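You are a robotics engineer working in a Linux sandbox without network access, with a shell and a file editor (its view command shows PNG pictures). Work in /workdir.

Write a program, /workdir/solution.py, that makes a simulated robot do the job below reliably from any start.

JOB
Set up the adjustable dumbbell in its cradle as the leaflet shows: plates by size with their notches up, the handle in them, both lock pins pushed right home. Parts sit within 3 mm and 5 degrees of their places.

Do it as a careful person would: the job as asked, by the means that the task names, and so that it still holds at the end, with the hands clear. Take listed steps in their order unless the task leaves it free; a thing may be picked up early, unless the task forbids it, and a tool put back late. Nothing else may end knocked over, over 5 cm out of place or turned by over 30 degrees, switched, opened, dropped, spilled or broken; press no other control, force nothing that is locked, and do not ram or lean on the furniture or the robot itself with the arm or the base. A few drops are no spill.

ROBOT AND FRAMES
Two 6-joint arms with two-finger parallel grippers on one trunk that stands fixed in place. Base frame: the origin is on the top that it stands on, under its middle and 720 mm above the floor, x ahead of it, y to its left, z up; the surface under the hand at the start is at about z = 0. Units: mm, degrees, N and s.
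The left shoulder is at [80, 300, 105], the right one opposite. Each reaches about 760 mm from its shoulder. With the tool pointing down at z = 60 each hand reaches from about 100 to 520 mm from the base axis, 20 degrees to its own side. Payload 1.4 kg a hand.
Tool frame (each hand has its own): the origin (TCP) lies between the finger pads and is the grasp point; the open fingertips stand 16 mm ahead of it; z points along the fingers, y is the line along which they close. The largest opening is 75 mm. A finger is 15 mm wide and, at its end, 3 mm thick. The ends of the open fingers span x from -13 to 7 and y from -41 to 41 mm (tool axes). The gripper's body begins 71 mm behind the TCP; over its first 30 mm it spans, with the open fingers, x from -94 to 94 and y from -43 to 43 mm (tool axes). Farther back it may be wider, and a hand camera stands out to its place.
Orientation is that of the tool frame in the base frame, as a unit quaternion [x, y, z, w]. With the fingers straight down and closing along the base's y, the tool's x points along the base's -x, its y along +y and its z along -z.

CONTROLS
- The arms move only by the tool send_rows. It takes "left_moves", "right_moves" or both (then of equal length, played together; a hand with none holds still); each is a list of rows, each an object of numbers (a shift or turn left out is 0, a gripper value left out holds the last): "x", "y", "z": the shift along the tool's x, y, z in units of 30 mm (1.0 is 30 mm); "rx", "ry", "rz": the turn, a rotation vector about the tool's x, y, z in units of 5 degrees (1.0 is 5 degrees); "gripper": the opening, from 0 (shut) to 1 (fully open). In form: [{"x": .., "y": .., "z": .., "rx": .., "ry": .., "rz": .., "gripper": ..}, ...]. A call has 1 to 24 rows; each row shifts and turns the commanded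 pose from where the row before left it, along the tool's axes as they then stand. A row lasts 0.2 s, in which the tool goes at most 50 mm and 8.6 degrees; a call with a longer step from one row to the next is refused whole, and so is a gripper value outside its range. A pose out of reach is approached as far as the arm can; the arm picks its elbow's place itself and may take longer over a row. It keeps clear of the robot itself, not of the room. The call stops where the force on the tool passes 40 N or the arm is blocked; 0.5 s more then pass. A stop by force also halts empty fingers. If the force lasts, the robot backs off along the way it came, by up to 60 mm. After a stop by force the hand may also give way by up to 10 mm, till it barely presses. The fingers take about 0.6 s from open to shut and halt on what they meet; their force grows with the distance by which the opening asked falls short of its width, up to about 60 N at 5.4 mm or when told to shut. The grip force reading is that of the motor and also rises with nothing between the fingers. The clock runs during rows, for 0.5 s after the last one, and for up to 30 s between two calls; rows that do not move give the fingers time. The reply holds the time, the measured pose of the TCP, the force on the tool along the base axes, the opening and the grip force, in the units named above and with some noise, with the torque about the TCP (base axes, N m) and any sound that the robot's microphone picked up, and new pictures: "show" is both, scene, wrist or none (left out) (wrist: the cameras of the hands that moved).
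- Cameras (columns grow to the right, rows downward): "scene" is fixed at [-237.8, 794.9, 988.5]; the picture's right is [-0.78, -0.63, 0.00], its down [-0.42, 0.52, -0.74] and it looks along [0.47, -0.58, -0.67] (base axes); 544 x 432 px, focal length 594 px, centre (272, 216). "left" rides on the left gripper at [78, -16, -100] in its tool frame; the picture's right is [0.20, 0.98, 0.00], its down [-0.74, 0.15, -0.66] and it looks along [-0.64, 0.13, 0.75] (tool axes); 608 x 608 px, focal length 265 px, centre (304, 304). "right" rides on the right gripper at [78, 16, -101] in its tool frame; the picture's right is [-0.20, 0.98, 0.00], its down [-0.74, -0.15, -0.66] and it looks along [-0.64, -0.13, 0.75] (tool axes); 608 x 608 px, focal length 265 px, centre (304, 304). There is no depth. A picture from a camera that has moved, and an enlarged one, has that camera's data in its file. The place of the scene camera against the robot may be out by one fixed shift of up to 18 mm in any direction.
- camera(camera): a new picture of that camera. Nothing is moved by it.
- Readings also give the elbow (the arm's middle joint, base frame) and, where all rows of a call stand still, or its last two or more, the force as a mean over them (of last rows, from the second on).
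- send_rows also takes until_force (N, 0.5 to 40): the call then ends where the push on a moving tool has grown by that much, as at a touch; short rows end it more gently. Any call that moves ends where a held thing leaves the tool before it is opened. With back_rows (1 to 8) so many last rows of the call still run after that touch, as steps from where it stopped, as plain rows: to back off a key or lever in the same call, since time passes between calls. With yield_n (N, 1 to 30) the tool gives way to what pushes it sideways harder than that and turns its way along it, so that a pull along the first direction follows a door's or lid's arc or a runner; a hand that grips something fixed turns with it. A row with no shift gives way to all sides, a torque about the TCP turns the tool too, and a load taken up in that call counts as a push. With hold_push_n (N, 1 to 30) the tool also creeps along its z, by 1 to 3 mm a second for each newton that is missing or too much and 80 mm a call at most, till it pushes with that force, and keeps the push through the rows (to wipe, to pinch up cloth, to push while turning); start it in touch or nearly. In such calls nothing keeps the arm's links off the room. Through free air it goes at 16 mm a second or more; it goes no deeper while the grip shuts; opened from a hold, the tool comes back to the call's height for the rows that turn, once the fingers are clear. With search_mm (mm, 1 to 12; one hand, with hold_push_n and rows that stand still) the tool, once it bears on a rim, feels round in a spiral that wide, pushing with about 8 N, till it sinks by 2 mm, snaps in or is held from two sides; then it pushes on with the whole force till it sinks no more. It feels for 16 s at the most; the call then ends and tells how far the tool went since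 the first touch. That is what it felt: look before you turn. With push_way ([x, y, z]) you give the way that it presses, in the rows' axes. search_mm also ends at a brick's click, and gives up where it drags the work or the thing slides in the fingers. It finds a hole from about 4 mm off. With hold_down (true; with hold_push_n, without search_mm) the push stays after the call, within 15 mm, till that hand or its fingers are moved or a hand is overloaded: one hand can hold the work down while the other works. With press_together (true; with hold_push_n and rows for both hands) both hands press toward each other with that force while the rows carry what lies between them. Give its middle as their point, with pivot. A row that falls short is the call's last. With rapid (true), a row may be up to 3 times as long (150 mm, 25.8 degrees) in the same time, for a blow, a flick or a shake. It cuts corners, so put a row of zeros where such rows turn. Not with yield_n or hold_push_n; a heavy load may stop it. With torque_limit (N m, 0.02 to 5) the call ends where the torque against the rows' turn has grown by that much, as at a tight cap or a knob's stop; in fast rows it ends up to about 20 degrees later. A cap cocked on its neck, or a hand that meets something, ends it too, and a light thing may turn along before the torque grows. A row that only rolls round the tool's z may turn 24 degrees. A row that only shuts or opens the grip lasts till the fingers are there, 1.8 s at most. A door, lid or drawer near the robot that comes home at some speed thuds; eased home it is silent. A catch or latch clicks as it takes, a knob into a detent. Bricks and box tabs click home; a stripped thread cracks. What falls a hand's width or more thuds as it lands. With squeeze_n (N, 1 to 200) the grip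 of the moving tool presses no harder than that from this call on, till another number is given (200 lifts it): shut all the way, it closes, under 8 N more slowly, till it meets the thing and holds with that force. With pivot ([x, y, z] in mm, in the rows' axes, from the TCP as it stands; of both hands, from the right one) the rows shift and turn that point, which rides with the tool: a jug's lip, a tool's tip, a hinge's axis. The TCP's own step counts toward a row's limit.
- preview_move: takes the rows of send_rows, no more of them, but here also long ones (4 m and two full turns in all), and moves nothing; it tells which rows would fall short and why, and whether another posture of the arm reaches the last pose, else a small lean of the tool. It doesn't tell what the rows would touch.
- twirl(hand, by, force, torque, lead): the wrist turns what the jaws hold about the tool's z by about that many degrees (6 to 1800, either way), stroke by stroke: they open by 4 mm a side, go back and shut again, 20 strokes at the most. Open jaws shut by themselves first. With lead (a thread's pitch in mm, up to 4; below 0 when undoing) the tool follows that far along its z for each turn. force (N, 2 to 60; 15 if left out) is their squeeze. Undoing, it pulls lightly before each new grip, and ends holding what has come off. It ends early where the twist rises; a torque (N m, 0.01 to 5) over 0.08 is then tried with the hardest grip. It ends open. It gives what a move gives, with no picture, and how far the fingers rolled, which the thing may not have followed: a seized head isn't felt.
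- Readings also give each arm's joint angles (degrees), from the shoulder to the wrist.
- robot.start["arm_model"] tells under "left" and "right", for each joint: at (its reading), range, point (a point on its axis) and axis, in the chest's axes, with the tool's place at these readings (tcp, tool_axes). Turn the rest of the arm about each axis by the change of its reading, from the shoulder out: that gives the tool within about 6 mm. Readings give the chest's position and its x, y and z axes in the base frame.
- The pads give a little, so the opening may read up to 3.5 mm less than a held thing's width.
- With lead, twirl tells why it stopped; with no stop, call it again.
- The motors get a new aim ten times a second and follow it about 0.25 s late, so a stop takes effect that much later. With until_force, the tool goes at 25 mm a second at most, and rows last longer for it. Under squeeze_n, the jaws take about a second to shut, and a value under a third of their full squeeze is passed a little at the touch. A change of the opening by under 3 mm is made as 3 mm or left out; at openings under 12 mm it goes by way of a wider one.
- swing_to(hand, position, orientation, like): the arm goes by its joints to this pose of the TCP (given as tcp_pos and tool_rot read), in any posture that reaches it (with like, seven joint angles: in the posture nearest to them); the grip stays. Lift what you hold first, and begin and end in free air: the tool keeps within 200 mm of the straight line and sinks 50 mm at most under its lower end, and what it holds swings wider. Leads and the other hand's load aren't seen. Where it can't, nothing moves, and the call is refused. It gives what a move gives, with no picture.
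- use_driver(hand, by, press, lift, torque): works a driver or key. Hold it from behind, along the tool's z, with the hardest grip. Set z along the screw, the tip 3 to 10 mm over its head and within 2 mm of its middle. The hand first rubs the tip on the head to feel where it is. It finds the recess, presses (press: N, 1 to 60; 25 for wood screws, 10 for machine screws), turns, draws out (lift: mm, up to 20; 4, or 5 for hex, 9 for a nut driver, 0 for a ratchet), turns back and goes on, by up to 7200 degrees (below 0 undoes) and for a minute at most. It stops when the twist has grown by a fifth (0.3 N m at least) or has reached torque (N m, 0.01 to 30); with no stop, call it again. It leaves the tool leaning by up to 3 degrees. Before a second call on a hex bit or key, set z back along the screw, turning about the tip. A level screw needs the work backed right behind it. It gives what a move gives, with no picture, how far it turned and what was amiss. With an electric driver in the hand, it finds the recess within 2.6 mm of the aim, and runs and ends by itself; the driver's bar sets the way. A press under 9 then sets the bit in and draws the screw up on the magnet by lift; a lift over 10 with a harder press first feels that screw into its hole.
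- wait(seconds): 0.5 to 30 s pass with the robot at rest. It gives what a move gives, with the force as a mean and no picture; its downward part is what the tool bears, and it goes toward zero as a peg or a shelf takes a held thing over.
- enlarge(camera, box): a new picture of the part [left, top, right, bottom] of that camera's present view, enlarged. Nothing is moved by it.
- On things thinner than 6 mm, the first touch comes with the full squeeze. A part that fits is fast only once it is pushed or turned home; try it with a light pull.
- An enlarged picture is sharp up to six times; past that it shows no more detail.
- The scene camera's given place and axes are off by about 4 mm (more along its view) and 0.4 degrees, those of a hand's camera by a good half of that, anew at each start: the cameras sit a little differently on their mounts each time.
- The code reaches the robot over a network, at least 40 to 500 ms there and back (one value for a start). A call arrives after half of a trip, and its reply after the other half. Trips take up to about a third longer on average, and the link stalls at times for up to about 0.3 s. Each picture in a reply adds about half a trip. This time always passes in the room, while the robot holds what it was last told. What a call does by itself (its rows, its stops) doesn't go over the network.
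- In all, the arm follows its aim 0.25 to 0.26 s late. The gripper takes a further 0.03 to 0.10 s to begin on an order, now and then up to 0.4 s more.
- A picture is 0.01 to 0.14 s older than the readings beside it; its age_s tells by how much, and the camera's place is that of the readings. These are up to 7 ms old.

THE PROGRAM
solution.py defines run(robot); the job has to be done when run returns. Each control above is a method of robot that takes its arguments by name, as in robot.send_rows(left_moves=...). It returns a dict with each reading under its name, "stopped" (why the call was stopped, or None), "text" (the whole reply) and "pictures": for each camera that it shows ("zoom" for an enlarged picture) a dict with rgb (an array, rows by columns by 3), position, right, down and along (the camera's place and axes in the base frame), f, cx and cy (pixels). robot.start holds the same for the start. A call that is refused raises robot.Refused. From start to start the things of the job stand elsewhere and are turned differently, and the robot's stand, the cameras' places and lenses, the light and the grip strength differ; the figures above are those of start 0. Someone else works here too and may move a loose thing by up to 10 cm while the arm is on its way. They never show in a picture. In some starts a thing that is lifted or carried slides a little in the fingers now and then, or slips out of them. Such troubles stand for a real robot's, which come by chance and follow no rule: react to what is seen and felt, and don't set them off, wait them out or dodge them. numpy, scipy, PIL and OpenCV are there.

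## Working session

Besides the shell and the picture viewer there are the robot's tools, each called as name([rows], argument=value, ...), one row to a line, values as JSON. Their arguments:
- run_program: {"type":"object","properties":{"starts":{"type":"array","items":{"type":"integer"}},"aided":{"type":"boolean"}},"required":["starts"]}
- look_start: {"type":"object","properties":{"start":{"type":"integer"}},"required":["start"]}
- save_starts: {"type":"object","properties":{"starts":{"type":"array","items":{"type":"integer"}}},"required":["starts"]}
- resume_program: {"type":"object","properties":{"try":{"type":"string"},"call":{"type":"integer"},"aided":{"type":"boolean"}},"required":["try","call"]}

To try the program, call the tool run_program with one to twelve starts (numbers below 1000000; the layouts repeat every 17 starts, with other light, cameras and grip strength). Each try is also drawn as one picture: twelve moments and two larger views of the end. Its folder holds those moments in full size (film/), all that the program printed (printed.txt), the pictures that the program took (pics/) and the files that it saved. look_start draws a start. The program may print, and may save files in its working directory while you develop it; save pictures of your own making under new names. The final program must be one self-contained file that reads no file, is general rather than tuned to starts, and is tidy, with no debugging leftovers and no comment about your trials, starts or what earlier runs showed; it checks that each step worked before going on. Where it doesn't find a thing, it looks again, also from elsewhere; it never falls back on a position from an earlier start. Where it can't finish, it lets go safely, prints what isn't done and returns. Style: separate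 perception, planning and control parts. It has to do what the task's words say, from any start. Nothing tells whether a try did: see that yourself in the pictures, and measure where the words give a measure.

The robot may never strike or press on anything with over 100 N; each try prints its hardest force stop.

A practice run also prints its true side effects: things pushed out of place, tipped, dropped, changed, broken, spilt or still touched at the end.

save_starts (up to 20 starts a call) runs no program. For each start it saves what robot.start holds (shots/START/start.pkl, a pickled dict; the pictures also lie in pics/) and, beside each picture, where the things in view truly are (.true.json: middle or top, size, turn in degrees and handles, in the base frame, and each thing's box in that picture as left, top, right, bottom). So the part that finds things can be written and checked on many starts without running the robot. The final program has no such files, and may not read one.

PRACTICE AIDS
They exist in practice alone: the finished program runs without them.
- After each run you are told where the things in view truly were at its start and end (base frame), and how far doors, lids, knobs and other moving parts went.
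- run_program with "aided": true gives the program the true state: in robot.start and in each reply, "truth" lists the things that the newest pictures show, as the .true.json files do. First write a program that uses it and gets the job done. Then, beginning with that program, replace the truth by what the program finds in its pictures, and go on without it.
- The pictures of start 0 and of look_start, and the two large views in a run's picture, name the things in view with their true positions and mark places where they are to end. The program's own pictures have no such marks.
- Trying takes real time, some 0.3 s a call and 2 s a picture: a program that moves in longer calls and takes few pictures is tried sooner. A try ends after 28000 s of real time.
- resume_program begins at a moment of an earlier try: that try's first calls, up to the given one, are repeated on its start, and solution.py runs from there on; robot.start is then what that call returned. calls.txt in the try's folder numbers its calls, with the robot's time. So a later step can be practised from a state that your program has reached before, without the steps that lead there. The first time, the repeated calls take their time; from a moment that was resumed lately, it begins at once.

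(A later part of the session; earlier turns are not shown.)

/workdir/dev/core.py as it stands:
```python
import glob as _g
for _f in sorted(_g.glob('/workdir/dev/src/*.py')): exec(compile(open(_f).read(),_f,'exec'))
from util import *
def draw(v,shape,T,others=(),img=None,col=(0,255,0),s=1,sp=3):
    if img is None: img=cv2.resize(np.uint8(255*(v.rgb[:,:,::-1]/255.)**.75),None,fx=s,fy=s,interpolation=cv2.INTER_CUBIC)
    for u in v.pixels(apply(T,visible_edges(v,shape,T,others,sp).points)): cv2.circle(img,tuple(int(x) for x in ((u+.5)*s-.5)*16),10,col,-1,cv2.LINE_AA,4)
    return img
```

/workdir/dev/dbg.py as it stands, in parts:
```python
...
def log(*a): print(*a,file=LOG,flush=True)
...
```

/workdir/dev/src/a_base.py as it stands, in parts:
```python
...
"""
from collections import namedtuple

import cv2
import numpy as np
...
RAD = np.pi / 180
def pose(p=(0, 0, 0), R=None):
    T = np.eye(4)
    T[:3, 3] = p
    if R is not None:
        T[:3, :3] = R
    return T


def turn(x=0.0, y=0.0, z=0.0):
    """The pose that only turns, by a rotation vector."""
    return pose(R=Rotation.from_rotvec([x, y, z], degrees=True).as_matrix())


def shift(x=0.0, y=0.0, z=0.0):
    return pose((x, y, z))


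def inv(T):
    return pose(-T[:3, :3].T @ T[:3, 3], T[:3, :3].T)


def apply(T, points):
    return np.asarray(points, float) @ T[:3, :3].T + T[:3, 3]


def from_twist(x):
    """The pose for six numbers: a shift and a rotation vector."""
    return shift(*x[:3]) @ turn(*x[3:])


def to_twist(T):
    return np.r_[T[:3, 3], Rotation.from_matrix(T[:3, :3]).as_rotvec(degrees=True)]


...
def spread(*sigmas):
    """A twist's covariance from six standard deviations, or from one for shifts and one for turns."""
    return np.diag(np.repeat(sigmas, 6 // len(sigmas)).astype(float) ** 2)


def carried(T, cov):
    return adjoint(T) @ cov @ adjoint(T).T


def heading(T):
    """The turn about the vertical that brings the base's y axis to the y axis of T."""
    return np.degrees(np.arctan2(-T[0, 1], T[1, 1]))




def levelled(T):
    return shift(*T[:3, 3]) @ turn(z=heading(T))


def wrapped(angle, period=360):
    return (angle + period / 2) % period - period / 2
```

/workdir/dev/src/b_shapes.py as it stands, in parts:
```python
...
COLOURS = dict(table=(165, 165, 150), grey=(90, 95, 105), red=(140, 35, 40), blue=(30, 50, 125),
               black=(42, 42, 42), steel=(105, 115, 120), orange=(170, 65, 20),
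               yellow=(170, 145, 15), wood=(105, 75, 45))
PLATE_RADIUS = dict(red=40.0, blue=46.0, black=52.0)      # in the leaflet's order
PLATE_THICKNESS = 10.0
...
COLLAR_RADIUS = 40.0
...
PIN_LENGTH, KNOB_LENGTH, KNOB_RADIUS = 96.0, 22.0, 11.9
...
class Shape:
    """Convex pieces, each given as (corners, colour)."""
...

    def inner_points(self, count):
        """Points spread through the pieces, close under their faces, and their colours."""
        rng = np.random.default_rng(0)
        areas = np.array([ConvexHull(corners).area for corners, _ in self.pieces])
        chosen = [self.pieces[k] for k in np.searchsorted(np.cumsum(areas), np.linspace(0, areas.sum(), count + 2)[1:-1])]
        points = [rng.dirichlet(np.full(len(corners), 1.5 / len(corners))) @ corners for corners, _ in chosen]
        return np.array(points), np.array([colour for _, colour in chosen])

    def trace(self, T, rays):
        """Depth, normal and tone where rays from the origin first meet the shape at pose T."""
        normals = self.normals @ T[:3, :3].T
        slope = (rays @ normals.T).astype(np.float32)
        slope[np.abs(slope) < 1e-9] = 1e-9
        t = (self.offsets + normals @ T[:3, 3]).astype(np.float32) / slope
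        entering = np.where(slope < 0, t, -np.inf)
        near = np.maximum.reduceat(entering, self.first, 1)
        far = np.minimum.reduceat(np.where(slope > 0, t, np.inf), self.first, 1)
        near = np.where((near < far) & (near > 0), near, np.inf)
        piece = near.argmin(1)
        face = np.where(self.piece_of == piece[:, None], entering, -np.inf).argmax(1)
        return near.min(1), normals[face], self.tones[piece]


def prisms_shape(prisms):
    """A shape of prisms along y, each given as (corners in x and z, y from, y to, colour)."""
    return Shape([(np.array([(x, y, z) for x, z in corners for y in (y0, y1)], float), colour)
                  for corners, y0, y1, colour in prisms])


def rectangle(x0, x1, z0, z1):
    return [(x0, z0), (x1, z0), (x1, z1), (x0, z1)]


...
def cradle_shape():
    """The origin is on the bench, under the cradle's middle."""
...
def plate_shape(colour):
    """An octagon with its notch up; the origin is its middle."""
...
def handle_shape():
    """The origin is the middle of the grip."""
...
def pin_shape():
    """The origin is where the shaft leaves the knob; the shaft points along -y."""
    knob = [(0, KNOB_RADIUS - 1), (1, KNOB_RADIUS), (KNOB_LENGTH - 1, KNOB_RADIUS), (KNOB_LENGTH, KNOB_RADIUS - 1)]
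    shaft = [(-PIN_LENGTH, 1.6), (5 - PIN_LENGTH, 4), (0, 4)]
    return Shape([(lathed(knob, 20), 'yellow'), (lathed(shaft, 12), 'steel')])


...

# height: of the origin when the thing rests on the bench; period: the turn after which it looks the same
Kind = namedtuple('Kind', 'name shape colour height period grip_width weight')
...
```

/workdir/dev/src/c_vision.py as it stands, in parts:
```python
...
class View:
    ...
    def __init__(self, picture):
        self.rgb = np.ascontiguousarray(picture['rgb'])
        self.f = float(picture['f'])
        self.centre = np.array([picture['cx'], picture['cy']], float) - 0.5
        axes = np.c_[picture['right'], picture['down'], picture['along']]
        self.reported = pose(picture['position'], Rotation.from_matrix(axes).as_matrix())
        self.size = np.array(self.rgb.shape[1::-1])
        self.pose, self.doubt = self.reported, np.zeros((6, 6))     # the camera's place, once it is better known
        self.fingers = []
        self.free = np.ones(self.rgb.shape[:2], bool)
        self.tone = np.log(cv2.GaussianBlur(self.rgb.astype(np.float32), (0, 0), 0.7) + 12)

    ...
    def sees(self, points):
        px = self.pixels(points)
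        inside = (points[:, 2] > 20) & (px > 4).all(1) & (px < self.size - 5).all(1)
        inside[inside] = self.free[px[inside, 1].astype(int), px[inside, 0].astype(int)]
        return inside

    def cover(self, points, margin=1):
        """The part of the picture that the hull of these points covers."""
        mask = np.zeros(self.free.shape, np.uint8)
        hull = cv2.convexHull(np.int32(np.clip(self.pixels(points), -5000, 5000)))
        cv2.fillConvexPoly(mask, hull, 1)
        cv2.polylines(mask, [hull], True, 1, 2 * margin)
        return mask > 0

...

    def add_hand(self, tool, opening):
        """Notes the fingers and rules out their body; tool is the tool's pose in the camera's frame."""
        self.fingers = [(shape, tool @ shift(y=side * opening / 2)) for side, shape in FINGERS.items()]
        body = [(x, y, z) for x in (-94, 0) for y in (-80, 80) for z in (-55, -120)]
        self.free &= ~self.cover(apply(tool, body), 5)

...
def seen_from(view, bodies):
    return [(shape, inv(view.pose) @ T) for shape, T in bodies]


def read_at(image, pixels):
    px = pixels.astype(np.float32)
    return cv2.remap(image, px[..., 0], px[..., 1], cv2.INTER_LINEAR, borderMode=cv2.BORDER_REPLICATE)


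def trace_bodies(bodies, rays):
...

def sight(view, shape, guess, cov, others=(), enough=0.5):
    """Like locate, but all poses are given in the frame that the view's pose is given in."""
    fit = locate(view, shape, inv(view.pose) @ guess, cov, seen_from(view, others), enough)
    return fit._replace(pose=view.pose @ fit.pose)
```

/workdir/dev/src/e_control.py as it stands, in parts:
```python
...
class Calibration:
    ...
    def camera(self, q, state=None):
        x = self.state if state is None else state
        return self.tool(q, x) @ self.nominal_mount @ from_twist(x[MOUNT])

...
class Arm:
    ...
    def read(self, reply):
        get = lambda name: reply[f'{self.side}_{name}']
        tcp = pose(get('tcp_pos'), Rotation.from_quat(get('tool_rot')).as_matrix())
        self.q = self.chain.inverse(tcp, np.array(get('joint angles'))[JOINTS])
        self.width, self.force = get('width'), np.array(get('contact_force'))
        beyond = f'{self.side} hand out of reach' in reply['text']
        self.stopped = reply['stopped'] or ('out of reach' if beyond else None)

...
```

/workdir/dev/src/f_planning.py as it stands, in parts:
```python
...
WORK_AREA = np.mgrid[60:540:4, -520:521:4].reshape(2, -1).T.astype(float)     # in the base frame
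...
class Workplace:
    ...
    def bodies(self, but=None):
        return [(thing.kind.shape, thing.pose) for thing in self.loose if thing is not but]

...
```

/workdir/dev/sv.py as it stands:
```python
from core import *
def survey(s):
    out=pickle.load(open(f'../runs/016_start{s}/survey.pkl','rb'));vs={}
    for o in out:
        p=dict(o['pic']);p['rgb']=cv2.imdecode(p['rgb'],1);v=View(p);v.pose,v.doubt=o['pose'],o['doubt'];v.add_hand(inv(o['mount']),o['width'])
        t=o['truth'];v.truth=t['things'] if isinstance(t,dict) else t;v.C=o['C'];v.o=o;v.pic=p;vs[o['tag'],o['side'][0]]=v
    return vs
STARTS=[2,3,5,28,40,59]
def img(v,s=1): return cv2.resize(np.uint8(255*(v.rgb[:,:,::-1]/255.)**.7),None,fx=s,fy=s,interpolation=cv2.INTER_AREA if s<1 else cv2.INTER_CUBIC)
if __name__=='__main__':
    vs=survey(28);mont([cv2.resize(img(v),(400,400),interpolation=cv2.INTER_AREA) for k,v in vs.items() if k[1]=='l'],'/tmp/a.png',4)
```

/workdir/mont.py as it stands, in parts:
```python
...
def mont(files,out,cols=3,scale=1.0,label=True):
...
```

```bash
cd /workdir/dev; export OMP_NUM_THREADS=1 OPENBLAS_NUM_THREADS=1; python3 - <<'P'
import re
s=open('src/a_base.py').read()
s=s.replace('''    """The pose for six numbers: a shift and a rotation vector."""
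    return shift(*x[:3]) @ turn(*x[3:])
''','''    """The pose for six numbers, a shift and a rotation vector; or a pose for each row of six."""
    x = np.asarray(x, float)
    T = np.zeros(x.shape[:-1] + (4, 4))
    T[..., :3, :3] = Rotation.from_rotvec(x[..., 3:] * RAD).as_matrix()
    T[..., :3, 3], T[..., 3, 3] = x[..., :3], 1
    return T
''').replace('''    return np.asarray(points, float) @ T[:3, :3].T + T[:3, 3]
''','''    """The points as moved by the pose T, or by each of a stack of poses."""
    moved = np.asarray(points, float) @ T[..., :3, :3].swapaxes(-1, -2)
    return moved + (T[:3, 3] if T.ndim == 2 else T[:, None, :3, 3])
''').replace("\n\n\n\n\ndef levelled","\n\n\ndef levelled")
open('src/a_base.py','w').write(s)
s=open('src/b_shapes.py').read()
a=s.index("# height: of the origin")
s=s[:a]+'''CRADLE_BLOCKS = prisms_shape([(rectangle(-59.1, 59.1, 0, 7.2), -177.4, 177.4, 'grey'),
                              (rectangle(-55.5, 55.5, 0, 44), -161, -52, 'grey'),
                              (rectangle(-55.5, 55.5, 0, 44), 52, 161, 'grey')])


class Kind:
    """A kind of thing. Height is that of its origin at rest; after a turn by period it looks the same."""

    def __init__(self, name, shape, colour, height, period, grip_width=0.0, weight=0.0, blocks=None):
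        self.name, self.shape, self.colour, self.height, self.period = name, shape, colour, height, period
        self.grip_width, self.weight = grip_width, weight
        self.blocks = blocks or shape       # a plainer shape with the same outline


def plate_kind(colour, radius):
    shape = plate_shape(colour)
    return Kind(f'{colour} plate', shape, colour, radius + 5, 180, PLATE_THICKNESS, 2.6 * (radius / 40) ** 2,
                Shape(shape.pieces[:-1]))


CRADLE = Kind('cradle', cradle_shape(), 'grey', 0.0, 180, blocks=CRADLE_BLOCKS)
HANDLE = Kind('handle', handle_shape(), 'orange', COLLAR_RADIUS, 180, 28.0, 6.5)
PIN = Kind('lock pin', pin_shape(), 'yellow', 12.0, 360, 2 * KNOB_RADIUS)
PLATES = {colour: plate_kind(colour, radius) for colour, radius in PLATE_RADIUS.items()}
'''
open('src/b_shapes.py','w').write(s)
P
cat > src/d_finding.py <<'P'
# ---------------------------------------------------------------------------------------------
# Perception: finding things anywhere on the bench by their colours and outlines.
# ---------------------------------------------------------------------------------------------

SHADES = dict(table=(1.0, 0.62), grey=(0.68,), black=(1.1, 0.55), red=(0.8, 0.3), blue=(0.8, 0.3),
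              orange=(0.9, 0.45), yellow=(0.9, 0.45), wood=(1.1, 0.5, 0.25))      # how light each colour shows


def ground_tone(view):
    """The tone of the bench, taken from the lighter part of what lies below the camera."""
    pixels = np.indices(view.free.shape)[::-1, ::4, ::4].reshape(2, -1).T
    rays = view.rays(pixels)
    downward = rays @ view.reported[2, :3] < -0.45 * np.linalg.norm(rays, axis=1)
    tones = view.tone[::4, ::4].reshape(-1, 3)[downward & view.free[::4, ::4].ravel()]
    light = tones.mean(1)
    return np.median(tones[(light >= np.percentile(light, 60)) & (light <= np.percentile(light, 90))], axis=0)


def colour_shares(view):
    """For each colour, a map of how likely each pixel is to show it."""
    ground, odds = ground_tone(view), dict.fromkeys(SHADES, 1e-12)
    for colour, shades in SHADES.items():
        for shade in shades:
            expected = np.log((np.multiply(COLOURS[colour], shade) + 12) / np.add(COLOURS['table'], 12))
            miss = view.tone - (ground + expected).astype(np.float32)
            lighter = miss.mean(2)
            odds[colour] += np.exp(-(lighter / 0.4) ** 2 - ((miss - lighter[..., None]) ** 2).sum(2) / 0.2 ** 2)
    total = sum(odds.values())
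    return {colour: share / total for colour, share in odds.items()}


class Evidence:
    """Maps of what speaks for (1) or against (-1) each colour of a kind; 0 where something known is in the way."""

    def __init__(self, view, kind, known):
        view.shares = shares = view.shares or colour_shares(view)
        shares = dict(shares, grey=shares['grey'] + 0.7 * shares['black'], steel=shares['grey'] + shares['black'],
                      black=shares['black'] + 0.7 * shares['grey'])
        self.view, self.kind, self.maps = view, kind, {}
        clear = view.free & ~view.outline(view.fingers, 6)
        for colour in {colour for _, colour in kind.blocks.pieces}:
            alike = [colour] if colour in ('red', 'blue', 'orange', 'yellow') else ['grey', 'black', 'steel']
            taken = view.outline(seen_from(view, known), 1, alike)
            against = 0.4 * (1 - shares[colour]) + 0.6 * shares['table']
            self.maps[colour] = np.float32((shares[colour] * ~taken - against) * clear)

    def sampled(self, poses):
        """A quick measure for many poses: the mean evidence at points within the thing."""
        points, colours = self.kind.blocks.inner_points
        points = apply(inv(self.view.pose) @ poses, points)
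        px = self.view.pixels(points)
        inside = ((px > 0) & (px < self.view.size - 1)).all(2) & (points[..., 2] > 20)
        values = np.zeros(inside.shape, np.float32)
        for colour, evidence in self.maps.items():
            values[:, colours == colour] = read_at(evidence, px[:, colours == colour])
        return (values * inside).mean(1)

    def summed(self, poses):
        """For each pose, the sum of the evidence within the thing's outline, and that outline's area."""
        poses, sums, areas = inv(self.view.pose) @ poses, np.zeros(len(poses)), np.zeros(len(poses))
        for colour, evidence in self.maps.items():
            pieces = [np.int32(np.clip(self.view.pixels(apply(poses, corners)), -3000, 3000) + 0.5)
                      for corners, shade in self.kind.blocks.pieces if shade == colour]
            corners = np.concatenate(pieces, axis=1)
            low, high = np.maximum(corners.min(1), 0), np.minimum(corners.max(1) + 1, self.view.size)
            for k in np.flatnonzero((high > low).all(1)):
                patch = evidence[low[k, 1]:high[k, 1], low[k, 0]:high[k, 0]]
                mask = np.zeros(patch.shape, np.uint8)
                for piece in pieces:
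                    cv2.fillConvexPoly(mask, cv2.convexHull(piece[k] - low[k]), 1)
                area = cv2.countNonZero(mask)
                sums[k] += cv2.mean(patch, mask)[0] * area
                areas[k] += area
        return sums, areas


def breed(merit_of, poses, sigmas, rounds=8, brood=160):
    """Improves on the poses by ever smaller random shifts and turns (along the bench's axes); returns the best."""
    rng, merit = np.random.default_rng(0), merit_of(poses)
    for k in range(rounds):
        best = np.argsort(-merit)[:max(3, 16 - 2 * k)]
        parents = poses[rng.choice(best, brood)]
        steps = rng.standard_normal((brood, 6)) * sigmas * 0.78 ** k * (rng.random((brood, 6)) < 0.7)
        children = from_twist(steps * [0, 0, 0, 1, 1, 1]) @ parents
        children[:, :3, 3] = parents[:, :3, 3] + steps[:, :3]
        poses, merit = np.concatenate([poses[best], children]), np.r_[merit[best], merit_of(children)]
    return poses[merit.argmax()]


def likely_poses(evidence, places, count):
    """The best few resting poses of a kind, starting from the given places on the bench."""
    view, kind = evidence.view, evidence.kind
    places = np.c_[places, np.full(len(places), kind.height)]
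    places = places[view.sees(apply(inv(view.pose), places))]
    px = view.pixels(apply(inv(view.pose), places)).astype(int)
    nearby = cv2.blur(np.maximum(evidence.maps[kind.colour], 0), (31, 31))
    places = places[nearby[px[:, 1], px[:, 0]] > 0.06][:30000]
    if not len(places):
        return []
    poses = np.array([from_twist(np.c_[places, np.tile([0, 0, yaw], (len(places), 1))])
                      for yaw in np.arange(-kind.period / 2, kind.period / 2, 7.5)])
    fitting = np.array([evidence.sampled(turned) for turned in poses])
    poses, fitting = poses[fitting > 0.1], fitting[fitting > 0.1]
    found = []
    while len(found) < count and len(poses):
        near = np.linalg.norm(poses[:, :2, 3] - poses[fitting.argmax(), :2, 3], axis=1) < kind.shape.radius * 0.7
        starts = poses[near][np.argsort(-fitting[near])[:300]]
        found.append(breed(lambda tried: evidence.summed(tried)[0], starts, [7, 7, 0, 0, 0, 7]))
        poses, fitting = poses[~near], fitting[~near]
    return sorted(found, key=lambda T: -evidence.summed(T[None])[0][0])


def confirm(evidence, guess, known):
    """The thing's pose if its edges and its colours bear the guess out, else None."""
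    view = evidence.view
    cov = carried(inv(guess), view.doubt) + spread(3, 3, 2.5, 1, 1, 3)
    fit = sight(view, evidence.kind.shape, guess, cov, known, enough=0.4)
    total, area = evidence.summed(fit.pose[None])
    DBG.append((evidence.kind.name, to_twist(guess), to_twist(fit.pose), fit.support, fit.count, total[0] / max(area[0], 1), area[0]))
    return fit.pose if fit.support > 0.3 and fit.count > 25 and total[0] > 0.25 * area[0] else None


def find_all(view, kind, places, known):
    """Poses of things of a kind that rest on the bench in view, other than the known bodies."""
    known, found = list(known), []
    for guess in likely_poses(Evidence(view, kind, known), places, 5):
        place = confirm(Evidence(view, kind, known), guess, known)
        if place is not None:
            found.append(place)
            known.append((kind.shape, place))
    return found
DBG=[]
P
python3 - <<'P'
s=open('/workdir/dev/src/b_shapes.py').read()
a=s.index("    def inner_points");b=s.index("    def trace")
s=s[:a]+'''    @cached_property
    def inner_points(self):
        """Points spread through the pieces, and their colours."""
        rng = np.random.default_rng(0)
        areas = np.cumsum([ConvexHull(corners).area for corners, _ in self.pieces])
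        chosen = [self.pieces[k] for k in np.searchsorted(areas, np.linspace(0.01, 0.99, 60) * areas[-1])]
        points = [rng.dirichlet(np.full(len(corners), 1.5 / len(corners))) @ corners for corners, _ in chosen]
        return np.array(points), np.array([colour for _, colour in chosen])

'''+s[b:]
open('/workdir/dev/src/b_shapes.py','w').write(s)
s=open('/workdir/dev/src/a_base.py').read()
s=s.replace("from collections import namedtuple\n","from collections import namedtuple\nfrom functools import cached_property\n")
open('/workdir/dev/src/a_base.py','w').write(s)
s=open('/workdir/dev/src/c_vision.py').read()
s=s.replace("        self.fingers = []\n","        self.fingers, self.shares = [], None\n")
a=s.index("    def cover(");b=s.index("    def add_hand")
s=s[:a]+'''    def cover(self, *point_sets, margin=1):
        """The part of the picture that the hulls of these sets of points cover."""
        mask = np.zeros(self.free.shape, np.uint8)
        for points in point_sets:
            hull = cv2.convexHull(np.int32(np.clip(self.pixels(points), -5000, 5000)))
            cv2.fillConvexPoly(mask, hull, 1)
            cv2.polylines(mask, [hull], True, 1, 2 * margin)
        return mask > 0

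    def outline(self, bodies, margin, colours=COLOURS):
        """The part of the picture that these bodies cover with their pieces of these colours."""
        pieces = [apply(T, corners) for shape, T in bodies for corners, colour in shape.pieces if colour in colours]
        return self.cover(*[corners for corners in pieces if corners[:, 2].min() > 10], margin=margin)

'''+s[b:]
s=s.replace("self.cover(apply(tool, body), 5)","self.cover(apply(tool, body), margin=5)").replace("\n\n\n\n\ndef sight","\n\n\ndef sight")
open('/workdir/dev/src/c_vision.py','w').write(s)
P
cat > t_cr.py <<'P'
from sv import *
import time
for s in STARTS:
    vs=survey(s)
    for h in 'lr':
        v=vs['first',h];v.pose=v.reported;t=time.time()
        r=likely_poses(Evidence(v,CRADLE,[]),WORK_AREA[::3],2)
        print(s,h,v.C[:2,3],[to_twist(T)[[0,1,5]].round() for T in r],'%.1f'%(time.time()-t))
P
python3 -W ignore t_cr.py
```

```text
2 l [350. -70.] [array([356., -69.,   1.]), array([394.,  55., -57.])] 0.7
2 r [350. -70.] [array([ 459., -517.,   -9.]), array([276.,  10., -47.])] 0.6
3 l [350. -20.] [array([370., -37.,   3.]), array([448., 143., -44.])] 0.6
3 r [350. -20.] [array([ 460., -228.,   44.]), array([ 548., -452.,   12.])] 0.5
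5 l [350. -20.] [array([359., -31.,   2.]), array([448., 157., -44.])] 0.6
5 r [350. -20.] [array([ 446., -252.,   44.]), array([ 519., -420.,  -18.])] 0.6
28 l [ 350. -120.] [array([ 370., -137.,    2.]), array([435.,   6., -48.])] 0.6
28 r [ 350. -120.] [array([ 427., -363.,   36.]), array([ 426., -364.,   36.])] 0.6
40 l [350. -20.] [array([355., -26.,   0.]), array([412., 128., -49.])] 0.6
40 r [350. -20.] [array([ 450., -229.,   47.]), array([ 529., -437.,   12.])] 0.5
59 l [350. -20.] [array([349., -26.,   1.]), array([443., 162., -45.])] 0.6
59 r [350. -20.] [array([ 445., -237.,   47.]), array([ 530., -455.,   14.])] 0.5
```

```bash
cd /workdir/dev; export OMP_NUM_THREADS=1 OPENBLAS_NUM_THREADS=1; cat > /tmp/t.py <<'P'
import sys;sys.path.insert(0,'/workdir/dev')
from sv import *
ims=[]
for s,h in((3,'r'),(3,'l')):
    v=survey(s)['first',h];v.pose=v.reported;e=Evidence(v,CRADLE,[]);ims+=[draw(v,CRADLE.blocks,inv(v.pose)@v.C),cv2.cvtColor(np.uint8(127+127*e.maps['grey'].clip(-1,1)),cv2.COLOR_GRAY2BGR)]
mont(ims,'/tmp/a.png',4,.62)
P
python3 -W ignore /tmp/t.py
```

```text
(no output)
```

View /tmp/a.png

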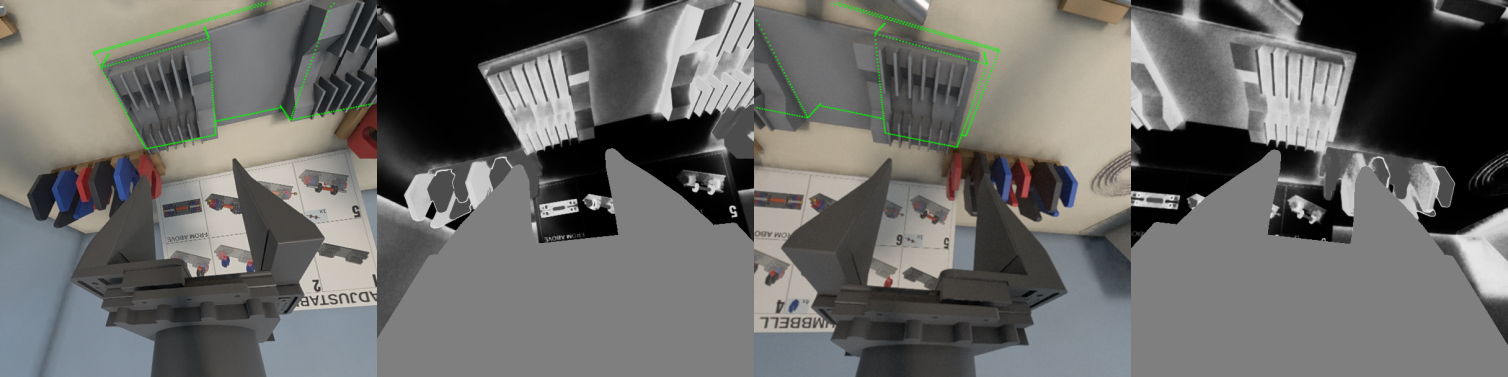

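```bash
cd /workdir/dev; export OMP_NUM_THREADS=1 OPENBLAS_NUM_THREADS=1; cat >> sv.py <<'P'
SZ={'small':'red','medium':'blue','large':'black'}
def true_things(s):
    d={}
    for v in survey(s).values():
        for t in v.truth:
            p=np.array(t['centre'])-v.C[:3,3];n=t['name']
            if 'weight plate' in n: k,T=PLATES[SZ[n.split()[0]]],shift(*p)@turn(z=wrapped(t['yaw']+90,180))
            elif n=='dumbbell handle': k,T=HANDLE,shift(*p)@turn(z=wrapped(t['yaw']+90,180))
            elif n=='lock pin': k,T=PIN,shift(*p)@turn(z=0 if p[1]>0 else 180)@shift(y=35)
            else: continue
            d[tuple(p)]=(k,T)
    return list(d.values())
P
sed -i 's/^if __name__==.__main__.:/if 0:/' sv.py
cat > t_col.py <<'P'
from sv import *
D={}
names=list(COLOURS);L=np.log([COLOURS[n] for n in names])
for s in STARTS:
    vs=survey(s);th=true_things(s);B=[(CRADLE.shape,np.eye(4))]+[(k.shape,T) for k,T in th]
    for (tag,h),v in vs.items():
        if tag in('first','zoom'): continue
        g=ground_tone(v);px=np.random.default_rng(0).uniform(8,600,(9000,2));px=px[(v.free&~v.outline(v.fingers,10))[px[:,1].astype(int),px[:,0].astype(int)]]
        lab=[]
        for d in((0,0),(3,0),(-3,0),(0,3),(0,-3)):
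            dep,nrm,tone=trace_bodies(seen_from(v,B),v.rays(px+d));lab.append(np.abs(tone[:,None]-L).sum(2).argmin(1))
        ok=(np.array(lab)==lab[0]).all(0);r=v.rays(px)@v.pose[:3,:3].T;P=v.pose[:3,3]+r*(-v.pose[2,3]/r[:,2:])
        tab=(r[:,2]<0)&(P[:,0]>-200)&(P[:,0]<50)&(np.abs(P[:,1])<400)&(np.abs(P[:,0]+120)>25)
        t=read_at(v.tone,px[None])[0]-g
        for i,n in enumerate(names):
            m=ok&(lab[0]==i)&(tab if n=='table' else True);D.setdefault(n,[]).append(t[m])
        rack=(lab[0]==0)&ok&(r[:,2]<0);P=v.pose[:3,3]+r*((12-v.pose[2,3])/r[:,2:]);D['wood'].append(t[rack&(np.abs(P[:,0]-105)<15)&(np.abs(np.abs(P[:,1])-275)<95)])
    print(s,g,np.exp(g)-12)
for n,x in D.items():
    x=np.vstack(x);l=x.mean(1);c=x-l[:,None];print(n,len(x),'light',np.percentile(l,[1,10,50,90,99]))
    q=np.percentile(l,[0,10,35,65,90,100])
    for a,b in zip(q,q[1:]):
        m=(l>=a)&(l<=b);print('    %.2f'%np.median(l[m]),np.median(c[m],0),(np.percentile(c[m],95,0)-np.percentile(c[m],5,0))/3.3)
pickle.dump(D,open('colours.pkl','wb'))
P
python3 -W ignore t_col.py
```

```text
2 [5.16 5.1  4.97] [162.72 151.33 131.4 ]
3 [5.08 5.02 4.87] [148.16 138.72 118.91]
5 [5.05 5.01 4.88] [143.27 137.34 119.17]
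28 [5.23 5.2  5.11] [174.93 169.89 153.52]
40 [5.2  5.16 5.05] [169.08 162.4  144.62]
59 [5.15 5.14 5.02] [161.17 157.97 138.94]
table 73157 light [-0.68 -0.32 -0.07  0.06  0.15]
    -0.39 [-0.03  0.    0.03] [0.03 0.   0.03]
    -0.21 [-0.01  0.    0.01] [0.02 0.   0.02]
    -0.07 [-0.  0. -0.] [0.01 0.   0.01]
    0.02 [ 0.  0. -0.] [0.01 0.   0.01]
    0.09 [ 0. -0. -0.] [0.01 0.   0.01]
grey 25626 light [-1.94 -1.47 -0.84 -0.47 -0.28]
    -1.65 [-0.13 -0.03  0.16] [0.03 0.01 0.02]
    -1.20 [-0.1  -0.03  0.13] [0.02 0.01 0.02]
    -0.84 [-0.09 -0.03  0.12] [0.02 0.01 0.02]
    -0.62 [-0.09 -0.03  0.12] [0.02 0.   0.02]
    -0.38 [-0.09 -0.03  0.12] [0.01 0.   0.01]
red 4698 light [-1.79 -1.58 -1.15 -0.64 -0.4 ]
    -1.65 [ 0.37 -0.26 -0.11] [0.15 0.09 0.09]
    -1.44 [ 0.45 -0.25 -0.2 ] [0.16 0.09 0.09]
    -1.15 [ 0.56 -0.33 -0.23] [0.17 0.09 0.09]
    -0.83 [ 0.55 -0.34 -0.22] [0.14 0.09 0.06]
    -0.55 [ 0.54 -0.33 -0.21] [0.11 0.06 0.05]
blue 7121 light [-1.81 -1.6  -1.08 -0.61 -0.35]
    -1.68 [-0.28 -0.14  0.43] [0.13 0.03 0.15]
    -1.40 [-0.29 -0.13  0.43] [0.15 0.03 0.16]
    -1.08 [-0.46 -0.12  0.59] [0.15 0.02 0.15]
    -0.81 [-0.48 -0.12  0.6 ] [0.12 0.02 0.11]
    -0.48 [-0.43 -0.13  0.55] [0.11 0.01 0.12]
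black 15432 light [-2.03 -1.77 -1.36 -0.89 -0.59]
    -1.85 [-0.03 -0.06  0.08] [0.09 0.03 0.09]
    -1.62 [-0.03 -0.05  0.07] [0.07 0.03 0.07]
    -1.36 [-0.06 -0.03  0.08] [0.05 0.02 0.05]
    -1.08 [-0.07 -0.03  0.1 ] [0.04 0.01 0.04]
    -0.78 [-0.07 -0.03  0.1 ] [0.02 0.01 0.03]
steel 2916 light [-1.28 -0.74 -0.4   0.16  0.49]
    -0.92 [-0.1  -0.02  0.13] [0.05 0.01 0.06]
    -0.59 [-0.12 -0.02  0.15] [0.04 0.01 0.04]
    -0.40 [-0.09 -0.02  0.11] [0.05 0.01 0.05]
    -0.16 [-0.06 -0.02  0.09] [0.04 0.01 0.05]
    0.36 [-0.06 -0.03  0.09] [0.01 0.   0.01]
orange 941 light [-1.35 -1.09 -0.72 -0.53 -0.41]
    -1.20 [ 0.69 -0.05 -0.64] [0.05 0.02 0.06]
    -0.90 [ 0.72 -0.05 -0.68] [0.05 0.03 0.07]
    -0.72 [ 0.72 -0.05 -0.67] [0.05 0.03 0.08]
    -0.61 [ 0.69 -0.07 -0.62] [0.05 0.03 0.07]
    -0.48 [ 0.64 -0.08 -0.56] [0.05 0.02 0.07]
yellow 449 light [-1.1  -0.78 -0.58 -0.36 -0.15]
    -0.86 [ 0.37  0.24 -0.6 ] [0.16 0.12 0.28]
    -0.68 [ 0.48  0.34 -0.83] [0.1  0.09 0.19]
    -0.58 [ 0.5   0.36 -0.86] [0.09 0.08 0.17]
    -0.44 [ 0.46  0.32 -0.77] [0.07 0.06 0.14]
    -0.28 [ 0.39  0.25 -0.64] [0.12 0.09 0.21]
wood 1622 light [-1.86 -1.67 -1.34 -1.01 -0.87]
    -1.73 [ 0.07 -0.03 -0.03] [0.03 0.02 0.04]
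    -1.54 [ 0.12 -0.02 -0.09] [0.05 0.02 0.05]
    -1.34 [ 0.16 -0.01 -0.15] [0.03 0.02 0.04]
    -1.12 [ 0.19 -0.01 -0.19] [0.03 0.01 0.03]
    -0.95 [ 0.19 -0.   -0.19] [0.02 0.01 0.02]
```

```bash
cd /workdir/dev; export OMP_NUM_THREADS=1 OPENBLAS_NUM_THREADS=1; python3 - <<'P'
s=open('src/d_finding.py').read()
a=s.index("SHADES =");b=s.index("def ground_tone")
s=s[:a]+'''# How each colour shows against the bench, in log tones: lightness and its spread, tint (r, g, b) and its spread.
LOOKS = dict(table=(-0.1, 0.3, (-0.01, 0, 0.01), 0.04), wood=(-1.0, 0.5, (0.16, -0.01, -0.15), 0.07),
             grey=(-0.85, 0.4, (-0.095, -0.03, 0.125), 0.045), black=(-1.35, 0.35, (-0.06, -0.03, 0.09), 0.05),
             steel=(-0.3, 0.35, (-0.1, -0.02, 0.12), 0.04), red=(-1.1, 0.45, (0.5, -0.3, -0.2), 0.14),
             blue=(-1.1, 0.45, (-0.44, -0.12, 0.56), 0.12), orange=(-0.75, 0.3, (0.7, -0.05, -0.65), 0.12),
             yellow=(-0.6, 0.3, (0.47, 0.33, -0.8), 0.16))
NEUTRALS = ('grey', 'black', 'steel')


'''+s[b:]
a=s.index("    ground, odds = ");b=s.index("class Evidence")
s=s[:a]+'''    tone = view.tone - ground_tone(view)
    light = tone.mean(2)
    tint = tone - light[..., None]
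    odds = {colour: np.exp(-((light - mean) / sigma) ** 2 / 2 - ((tint - hue) ** 2).sum(2) / blur ** 2 / 2) / blur
            for colour, (mean, sigma, hue, blur) in LOOKS.items()}
    total = sum(odds.values()) + 0.1
    shares = {colour: share / total for colour, share in odds.items()}
    neutral = sum(shares[colour] for colour in NEUTRALS)
    return dict(shares, grey=neutral, steel=neutral, black=shares['black'] + 0.8 * shares['grey'])


'''+s[b:]
s=s.replace('''        shares = dict(shares, grey=shares['grey'] + 0.7 * shares['black'], steel=shares['grey'] + shares['black'],
                      black=shares['black'] + 0.7 * shares['grey'])
''','').replace('''            alike = [colour] if colour in ('red', 'blue', 'orange', 'yellow') else ['grey', 'black', 'steel']
            taken = view.outline(seen_from(view, known), 1, alike)
''','''            taken = view.outline(seen_from(view, known), 1, NEUTRALS if colour in NEUTRALS else [colour])
''')
open('src/d_finding.py','w').write(s)
P
python3 -W ignore t_cr.py
cat > t_find.py <<'P'
from sv import *
import time
tags=sys.argv[1].split(',');kinds=[k for k in [*PLATES.values(),HANDLE,PIN] if k.colour in sys.argv[2].split(',')]
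for s in STARTS:
    vs=survey(s);th=true_things(s)
    for (tag,h),v in vs.items():
        if tag not in tags: continue
        places=WORK_AREA-v.C[:2,3];places=places[(np.abs(places)>[60,178]).any(1)];known=[(CRADLE.shape,np.eye(4))];o='';t=time.time()
        for k in kinds:
            DBG.clear();r=find_all(v,k,places,known);known+=[(k.shape,T) for T in r]
            for n,g,f,sup,cnt,m,area in DBG:
                acc=any(np.allclose(to_twist(T),f) for T in r);T=min([T for kk,T in th if kk is k],key=lambda T:np.linalg.norm(T[:3,3]-f[:3]));e=to_twist(inv(T)@from_twist(f));e[5]=wrapped(f[5]-heading(T),k.period);ok=np.linalg.norm(f[:3]-to_twist(T)[:3])<15
                e[:3]=f[:3]-T[:3,3]
                if acc or ok or sup>.25 and m>.15: o+=' | %s%s %s s%.2f m%.2f'%(k.colour[:3],'' if acc==ok else ' FALSE' if acc else ' MISS',e[[0,1,2,5]].round().astype(int) if ok else f[:2].round(),sup,m)
        print(s,tag,h,'%.0fs'%(time.time()-t),o)
P
python3 -W ignore t_find.py rackA red,blue,black
```

```text
2 l [350. -70.] [array([357., -69.,   1.]), array([394.,  65., -33.])] 0.5
2 r [350. -70.] [array([359., -59.,  -4.]), array([ 515., -520.,   10.])] 0.5
3 l [350. -20.] [array([367., -36.,   3.]), array([396.,  88., -37.])] 0.5
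3 r [350. -20.] [array([358., -18.,   2.]), array([ 385., -104.,   27.])] 0.5
5 l [350. -20.] [array([356., -30.,   1.]), array([375.,  63., -22.])] 0.5
5 r [350. -20.] [array([349., -32.,  -2.]), array([ 369., -124.,   27.])] 0.5
28 l [ 350. -120.] [array([ 368., -136.,    1.]), array([437.,   7., -53.])] 0.4
28 r [ 350. -120.] [array([ 341., -145.,   -0.]), array([ 459., -187.,  -90.])] 0.5
40 l [350. -20.] [array([356., -25.,   1.]), array([390.,  88., -31.])] 0.5
40 r [350. -20.] [array([339., -19.,   3.]), array([ 361., -111.,   27.])] 0.5
59 l [350. -20.] [array([349., -25.,   1.]), array([376.,  84., -28.])] 0.5
59 r [350. -20.] [array([335., -32.,   4.]), array([ 543., -519.,   25.])] 0.5
2 rackA l 2s  | red [ 7 -1 -2 -1] s0.71 m0.79 | red MISS [ 7 -1 -2 -1] s0.71 m-0.06 | red MISS [ 6 -1 -2 -1] s0.70 m-0.06 | red [ 5 -1 -1  0] s0.56 m0.60 | red MISS [ 6 -1  0  0] s0.50 m-0.12 | blu [ 7  0 -2  1] s0.68 m0.34 | blu MISS [ 7  0 -2  1] s0.68 m-0.19 | blu [ 4 -1 -1 -1] s0.64 m0.78 | blu MISS [ 5 -1 -2  0] s0.72 m-0.05 | blu MISS [ 7 -1  0  0] s0.66 m-0.06 | bla [ 7 -1 -2  0] s0.72 m0.72 | bla MISS [ 7 -1 -2  0] s0.72 m-0.09 | bla [ 7  0 -3  0] s0.75 m0.53 | bla MISS [ 7  0 -3  0] s0.75 m-0.14
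2 rackA r 2s  | red [ 2  1 -2  1] s0.70 m0.56 | red MISS [ 2  1 -2  1] s0.71 m-0.13 | red [1 0 0 0] s0.60 m0.80 | red MISS [ 1  0 -1  1] s0.56 m-0.07 | red MISS [3 0 1 1] s0.54 m-0.08 | blu [ 2  0 -1  0] s0.51 m0.74 | blu MISS [ 2  0 -1  0] s0.51 m-0.08 | blu [ 2  1 -1  1] s0.55 m0.45 | blu MISS [ 2  1 -1  1] s0.63 m-0.16 | bla [ 3  0 -2  0] s0.87 m0.72 | bla MISS [ 3  0 -2  0] s0.86 m-0.08 | bla [2 1 0 0] s0.61 m0.58 | bla MISS [2 1 0 1] s0.72 m-0.14
3 rackA l 2s  | red [ 1 -2 -2 -1] s0.63 m0.74 | red MISS [ 1 -1 -2  0] s0.62 m-0.08 | red MISS [ 1 -1 -1  0] s0.60 m-0.08 | red [ 2 -1  0  1] s0.42 m0.59 | red MISS [ 2 -1  0  1] s0.47 m-0.13 | blu [ 0 -1 -1 -1] s0.43 m0.73 | blu MISS [ 0 -1 -1  0] s0.51 m-0.06 | blu MISS [ 0 -1  0  0] s0.49 m-0.07 | blu MISS [ 3  0 -2  1] s0.55 m0.23 | bla [ 2 -1 -1  0] s0.56 m0.77 | bla MISS [ 2 -1  0  0] s0.56 m-0.08 | bla [ 3  0 -3  0] s0.61 m0.33 | bla MISS [ 3  0 -2  0] s0.62 m-0.22
3 rackA r 1s  | red [ 2  1 -2  1] s0.75 m0.54 | red MISS [ 2  1 -2  1] s0.75 m-0.14 | red [1 0 0 0] s0.59 m0.79 | red MISS [ 1 -1 -1  1] s0.53 m-0.08 | red MISS [ 1 -1  0  1] s0.52 m-0.08 | blu [ 2  0 -1  0] s0.53 m0.76 | blu MISS [ 2  0 -1  0] s0.53 m-0.07 | blu MISS [ 2  0 -1  0] s0.54 m-0.07 | blu [ 2  1 -1  0] s0.53 m0.46 | blu MISS [2 1 0 0] s0.52 m-0.16 | bla [ 2 -1 -2  0] s0.86 m0.70 | bla MISS [ 2 -1 -2  0] s0.84 m-0.09 | bla MISS [ 3 -2 -3  0] s0.82 m-0.09 | bla [1 1 0 0] s0.59 m0.55 | bla MISS [2 1 0 0] s0.64 m-0.16
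5 rackA l 2s  | red [-1 -1 -3  0] s0.64 m0.75 | red MISS [-1 -1 -2  0] s0.63 m-0.08 | red MISS [-1 -1 -3 -1] s0.64 m-0.08 | red [-1 -1 -1  0] s0.48 m0.55 | red MISS [-1 -1  0  0] s0.48 m-0.15 | blu [-2 -1 -1 -1] s0.40 m0.84 | blu MISS [-2 -1  0 -1] s0.64 m-0.05 | blu MISS [-2 -1 -1 -1] s0.48 m-0.05 | blu MISS [ 0  0 -2  1] s0.61 m0.22 | bla [-1 -1 -1  0] s0.57 m0.74 | bla MISS [-1 -1  0  0] s0.56 m-0.09 | bla MISS [-1 -1  0  0] s0.55 m-0.09 | bla [ 0  0 -2  0] s0.65 m0.28 | bla MISS [ 4  2  0 -1] s0.64 m-0.20
5 rackA r 2s  | red [ 1  1 -3  1] s0.74 m0.54 | red MISS [ 1  1 -2  1] s0.72 m-0.14 | red [0 0 0 0] s0.54 m0.76 | red MISS [ 0 -1  0  0] s0.41 m-0.09 | red MISS [0 0 1 0] s0.44 m-0.08 | blu [ 1 -1 -1 -1] s0.51 m0.73 | blu MISS [ 1 -1 -1  0] s0.51 m-0.08 | blu MISS [ 1  0 -1  0] s0.52 m-0.08 | blu [ 1  1 -1  0] s0.55 m0.45 | blu MISS [1 0 0 0] s0.48 m-0.16 | bla [ 1 -1 -2  0] s0.85 m0.70 | bla MISS [ 1 -1 -2 -1] s0.85 m-0.09 | bla [0 0 0 0] s0.55 m0.55 | bla MISS [1 0 0 0] s0.67 m-0.15
28 rackA l 2s  | red [ 2 -1 -2 -1] s0.56 m0.80 | red MISS [ 2 -1 -2 -1] s0.57 m-0.06 | red MISS [ 2 -1 -2 -1] s0.56 m-0.06 | red [2 0 0 0] s0.41 m0.62 | red MISS [ 2  0 -1  0] s0.46 m-0.12 | blu [ 0 -1 -1 -1] s0.41 m0.80 | blu MISS [-1  0  0  0] s0.44 m-0.07 | blu MISS [ 0 -1 -1 -1] s0.49 m-0.06 | blu [ 3  0 -2  0] s0.49 m0.30 | bla [ 2 -1 -2  0] s0.62 m0.69 | bla MISS [ 2 -1 -2  0] s0.59 m-0.11 | bla [ 2  0 -1  0] s0.55 m0.31 | bla MISS [ 2  0 -1  0] s0.52 m-0.21 | bla MISS [ 2  0 -1  0] s0.54 m-0.21
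28 rackA r 1s  | red [ 1  1 -2  0] s0.75 m0.54 | red MISS [ 1  1 -2  0] s0.75 m-0.13 | red [1 0 0 0] s0.60 m0.72 | red MISS [ 0 -1  0  1] s0.65 m-0.09 | red MISS [ 1 -1  0  1] s0.68 m-0.09 | blu [ 1 -1  0  0] s0.48 m0.74 | blu MISS [ 1 -1  0  0] s0.47 m-0.08 | blu MISS [ 1 -1  0  0] s0.48 m-0.08 | blu [ 1  0 -1  0] s0.58 m0.41 | blu MISS [ 0 -1 -1  3] s0.94 m-0.18 | bla [ 1 -1 -1  0] s0.84 m0.67 | bla MISS [ 1 -1 -1  0] s0.84 m-0.10 | bla MISS [ 0  1  1 -1] s0.75 m-0.11 | bla [ 1  0 -1  0] s0.67 m0.57 | bla MISS [ 2  0 -1  0] s0.66 m-0.15
40 rackA l 2s  | red [ 1 -1 -2  0] s0.72 m0.75 | red MISS [ 1 -1 -2  0] s0.72 m-0.08 | red [ 1 -1  0  0] s0.58 m0.57 | red MISS [ 1 -1  0  0] s0.51 m-0.13 | red MISS [ 1 -1  0  0] s0.57 m-0.13 | blu [ 1 -1 -1 -1] s0.59 m0.79 | blu MISS [ 1 -1 -1  0] s0.65 m-0.05 | blu MISS [ 1 -1 -1  0] s0.65 m-0.05 | blu MISS [ 2  0 -2  1] s0.69 m0.22 | bla [ 1 -1 -2  0] s0.69 m0.69 | bla MISS [ 1 -1 -1  0] s0.70 m-0.10 | bla [ 3  0 -3  0] s0.69 m0.28 | bla MISS [ 3  0 -3  0] s0.69 m-0.22
40 rackA r 2s  | red [ 0  0 -1  0] s0.79 m0.55 | red MISS [ 0  0 -1  0] s0.79 m-0.13 | red [ 0 -1 -1  0] s0.68 m0.80 | red MISS [ 0 -1  0  0] s0.66 m-0.06 | red MISS [ 0 -1  0  0] s0.71 m-0.07 | blu [ 0 -1  0  0] s0.56 m0.76 | blu MISS [ 0 -1  0  0] s0.54 m-0.07 | blu MISS [ 1 -2  0  0] s0.58 m-0.07 | blu [0 0 0 0] s0.59 m0.43 | blu MISS [0 0 0 0] s0.58 m-0.17 | bla [ 0 -2  0  0] s0.87 m0.73 | bla MISS [ 0 -2 -1 -1] s0.89 m-0.08 | bla [ 0 -1 -1  0] s0.68 m0.58 | bla MISS [ 0 -1 -1  0] s0.60 m-0.15
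59 rackA l 2s  | red [ 1 -1 -2  0] s0.70 m0.77 | red MISS [ 1 -1 -2  0] s0.68 m-0.07 | red MISS [ 2 -1 -2  0] s0.70 m-0.07 | red [ 1  0 -1  0] s0.57 m0.59 | red MISS [ 1  0 -1  0] s0.56 m-0.13 | blu [ 0 -1 -2  0] s0.48 m0.85 | blu MISS [ 0  0 -1  0] s0.48 m-0.07 | blu MISS [ 0 -1 -1  0] s0.52 m-0.05 | blu MISS [ 2  1 -2  1] s0.63 m0.25 | bla [ 1 -1 -1  0] s0.68 m0.78 | bla MISS [ 1 -1 -1  0] s0.68 m-0.07 | bla MISS [ 1 -1 -1  0] s0.68 m-0.07 | bla [ 2  0 -2  0] s0.63 m0.34 | bla MISS [ 2  0 -1  0] s0.61 m-0.20
59 rackA r 2s  | red [ 2  1 -2  0] s0.81 m0.59 | red MISS [ 2  1 -2  0] s0.82 m-0.12 | red [ 1 -1  0  0] s0.66 m0.82 | red MISS [ 1 -1  0  1] s0.63 m-0.07 | red MISS [ 1 -1  0  1] s0.63 m-0.07 | blu [ 1 -1  0  0] s0.54 m0.76 | blu MISS [ 2 -1  0  0] s0.52 m-0.07 | blu MISS [ 1 -1  0  0] s0.60 m-0.07 | blu [ 1  0 -1  0] s0.66 m0.43 | blu MISS [1 3 0 5] s0.52 m-0.17 | bla [ 1 -1 -1  0] s0.85 m0.74 | bla MISS [ 1 -1 -1  0] s0.80 m-0.08 | bla [ 1  0 -1  0] s0.72 m0.56
```

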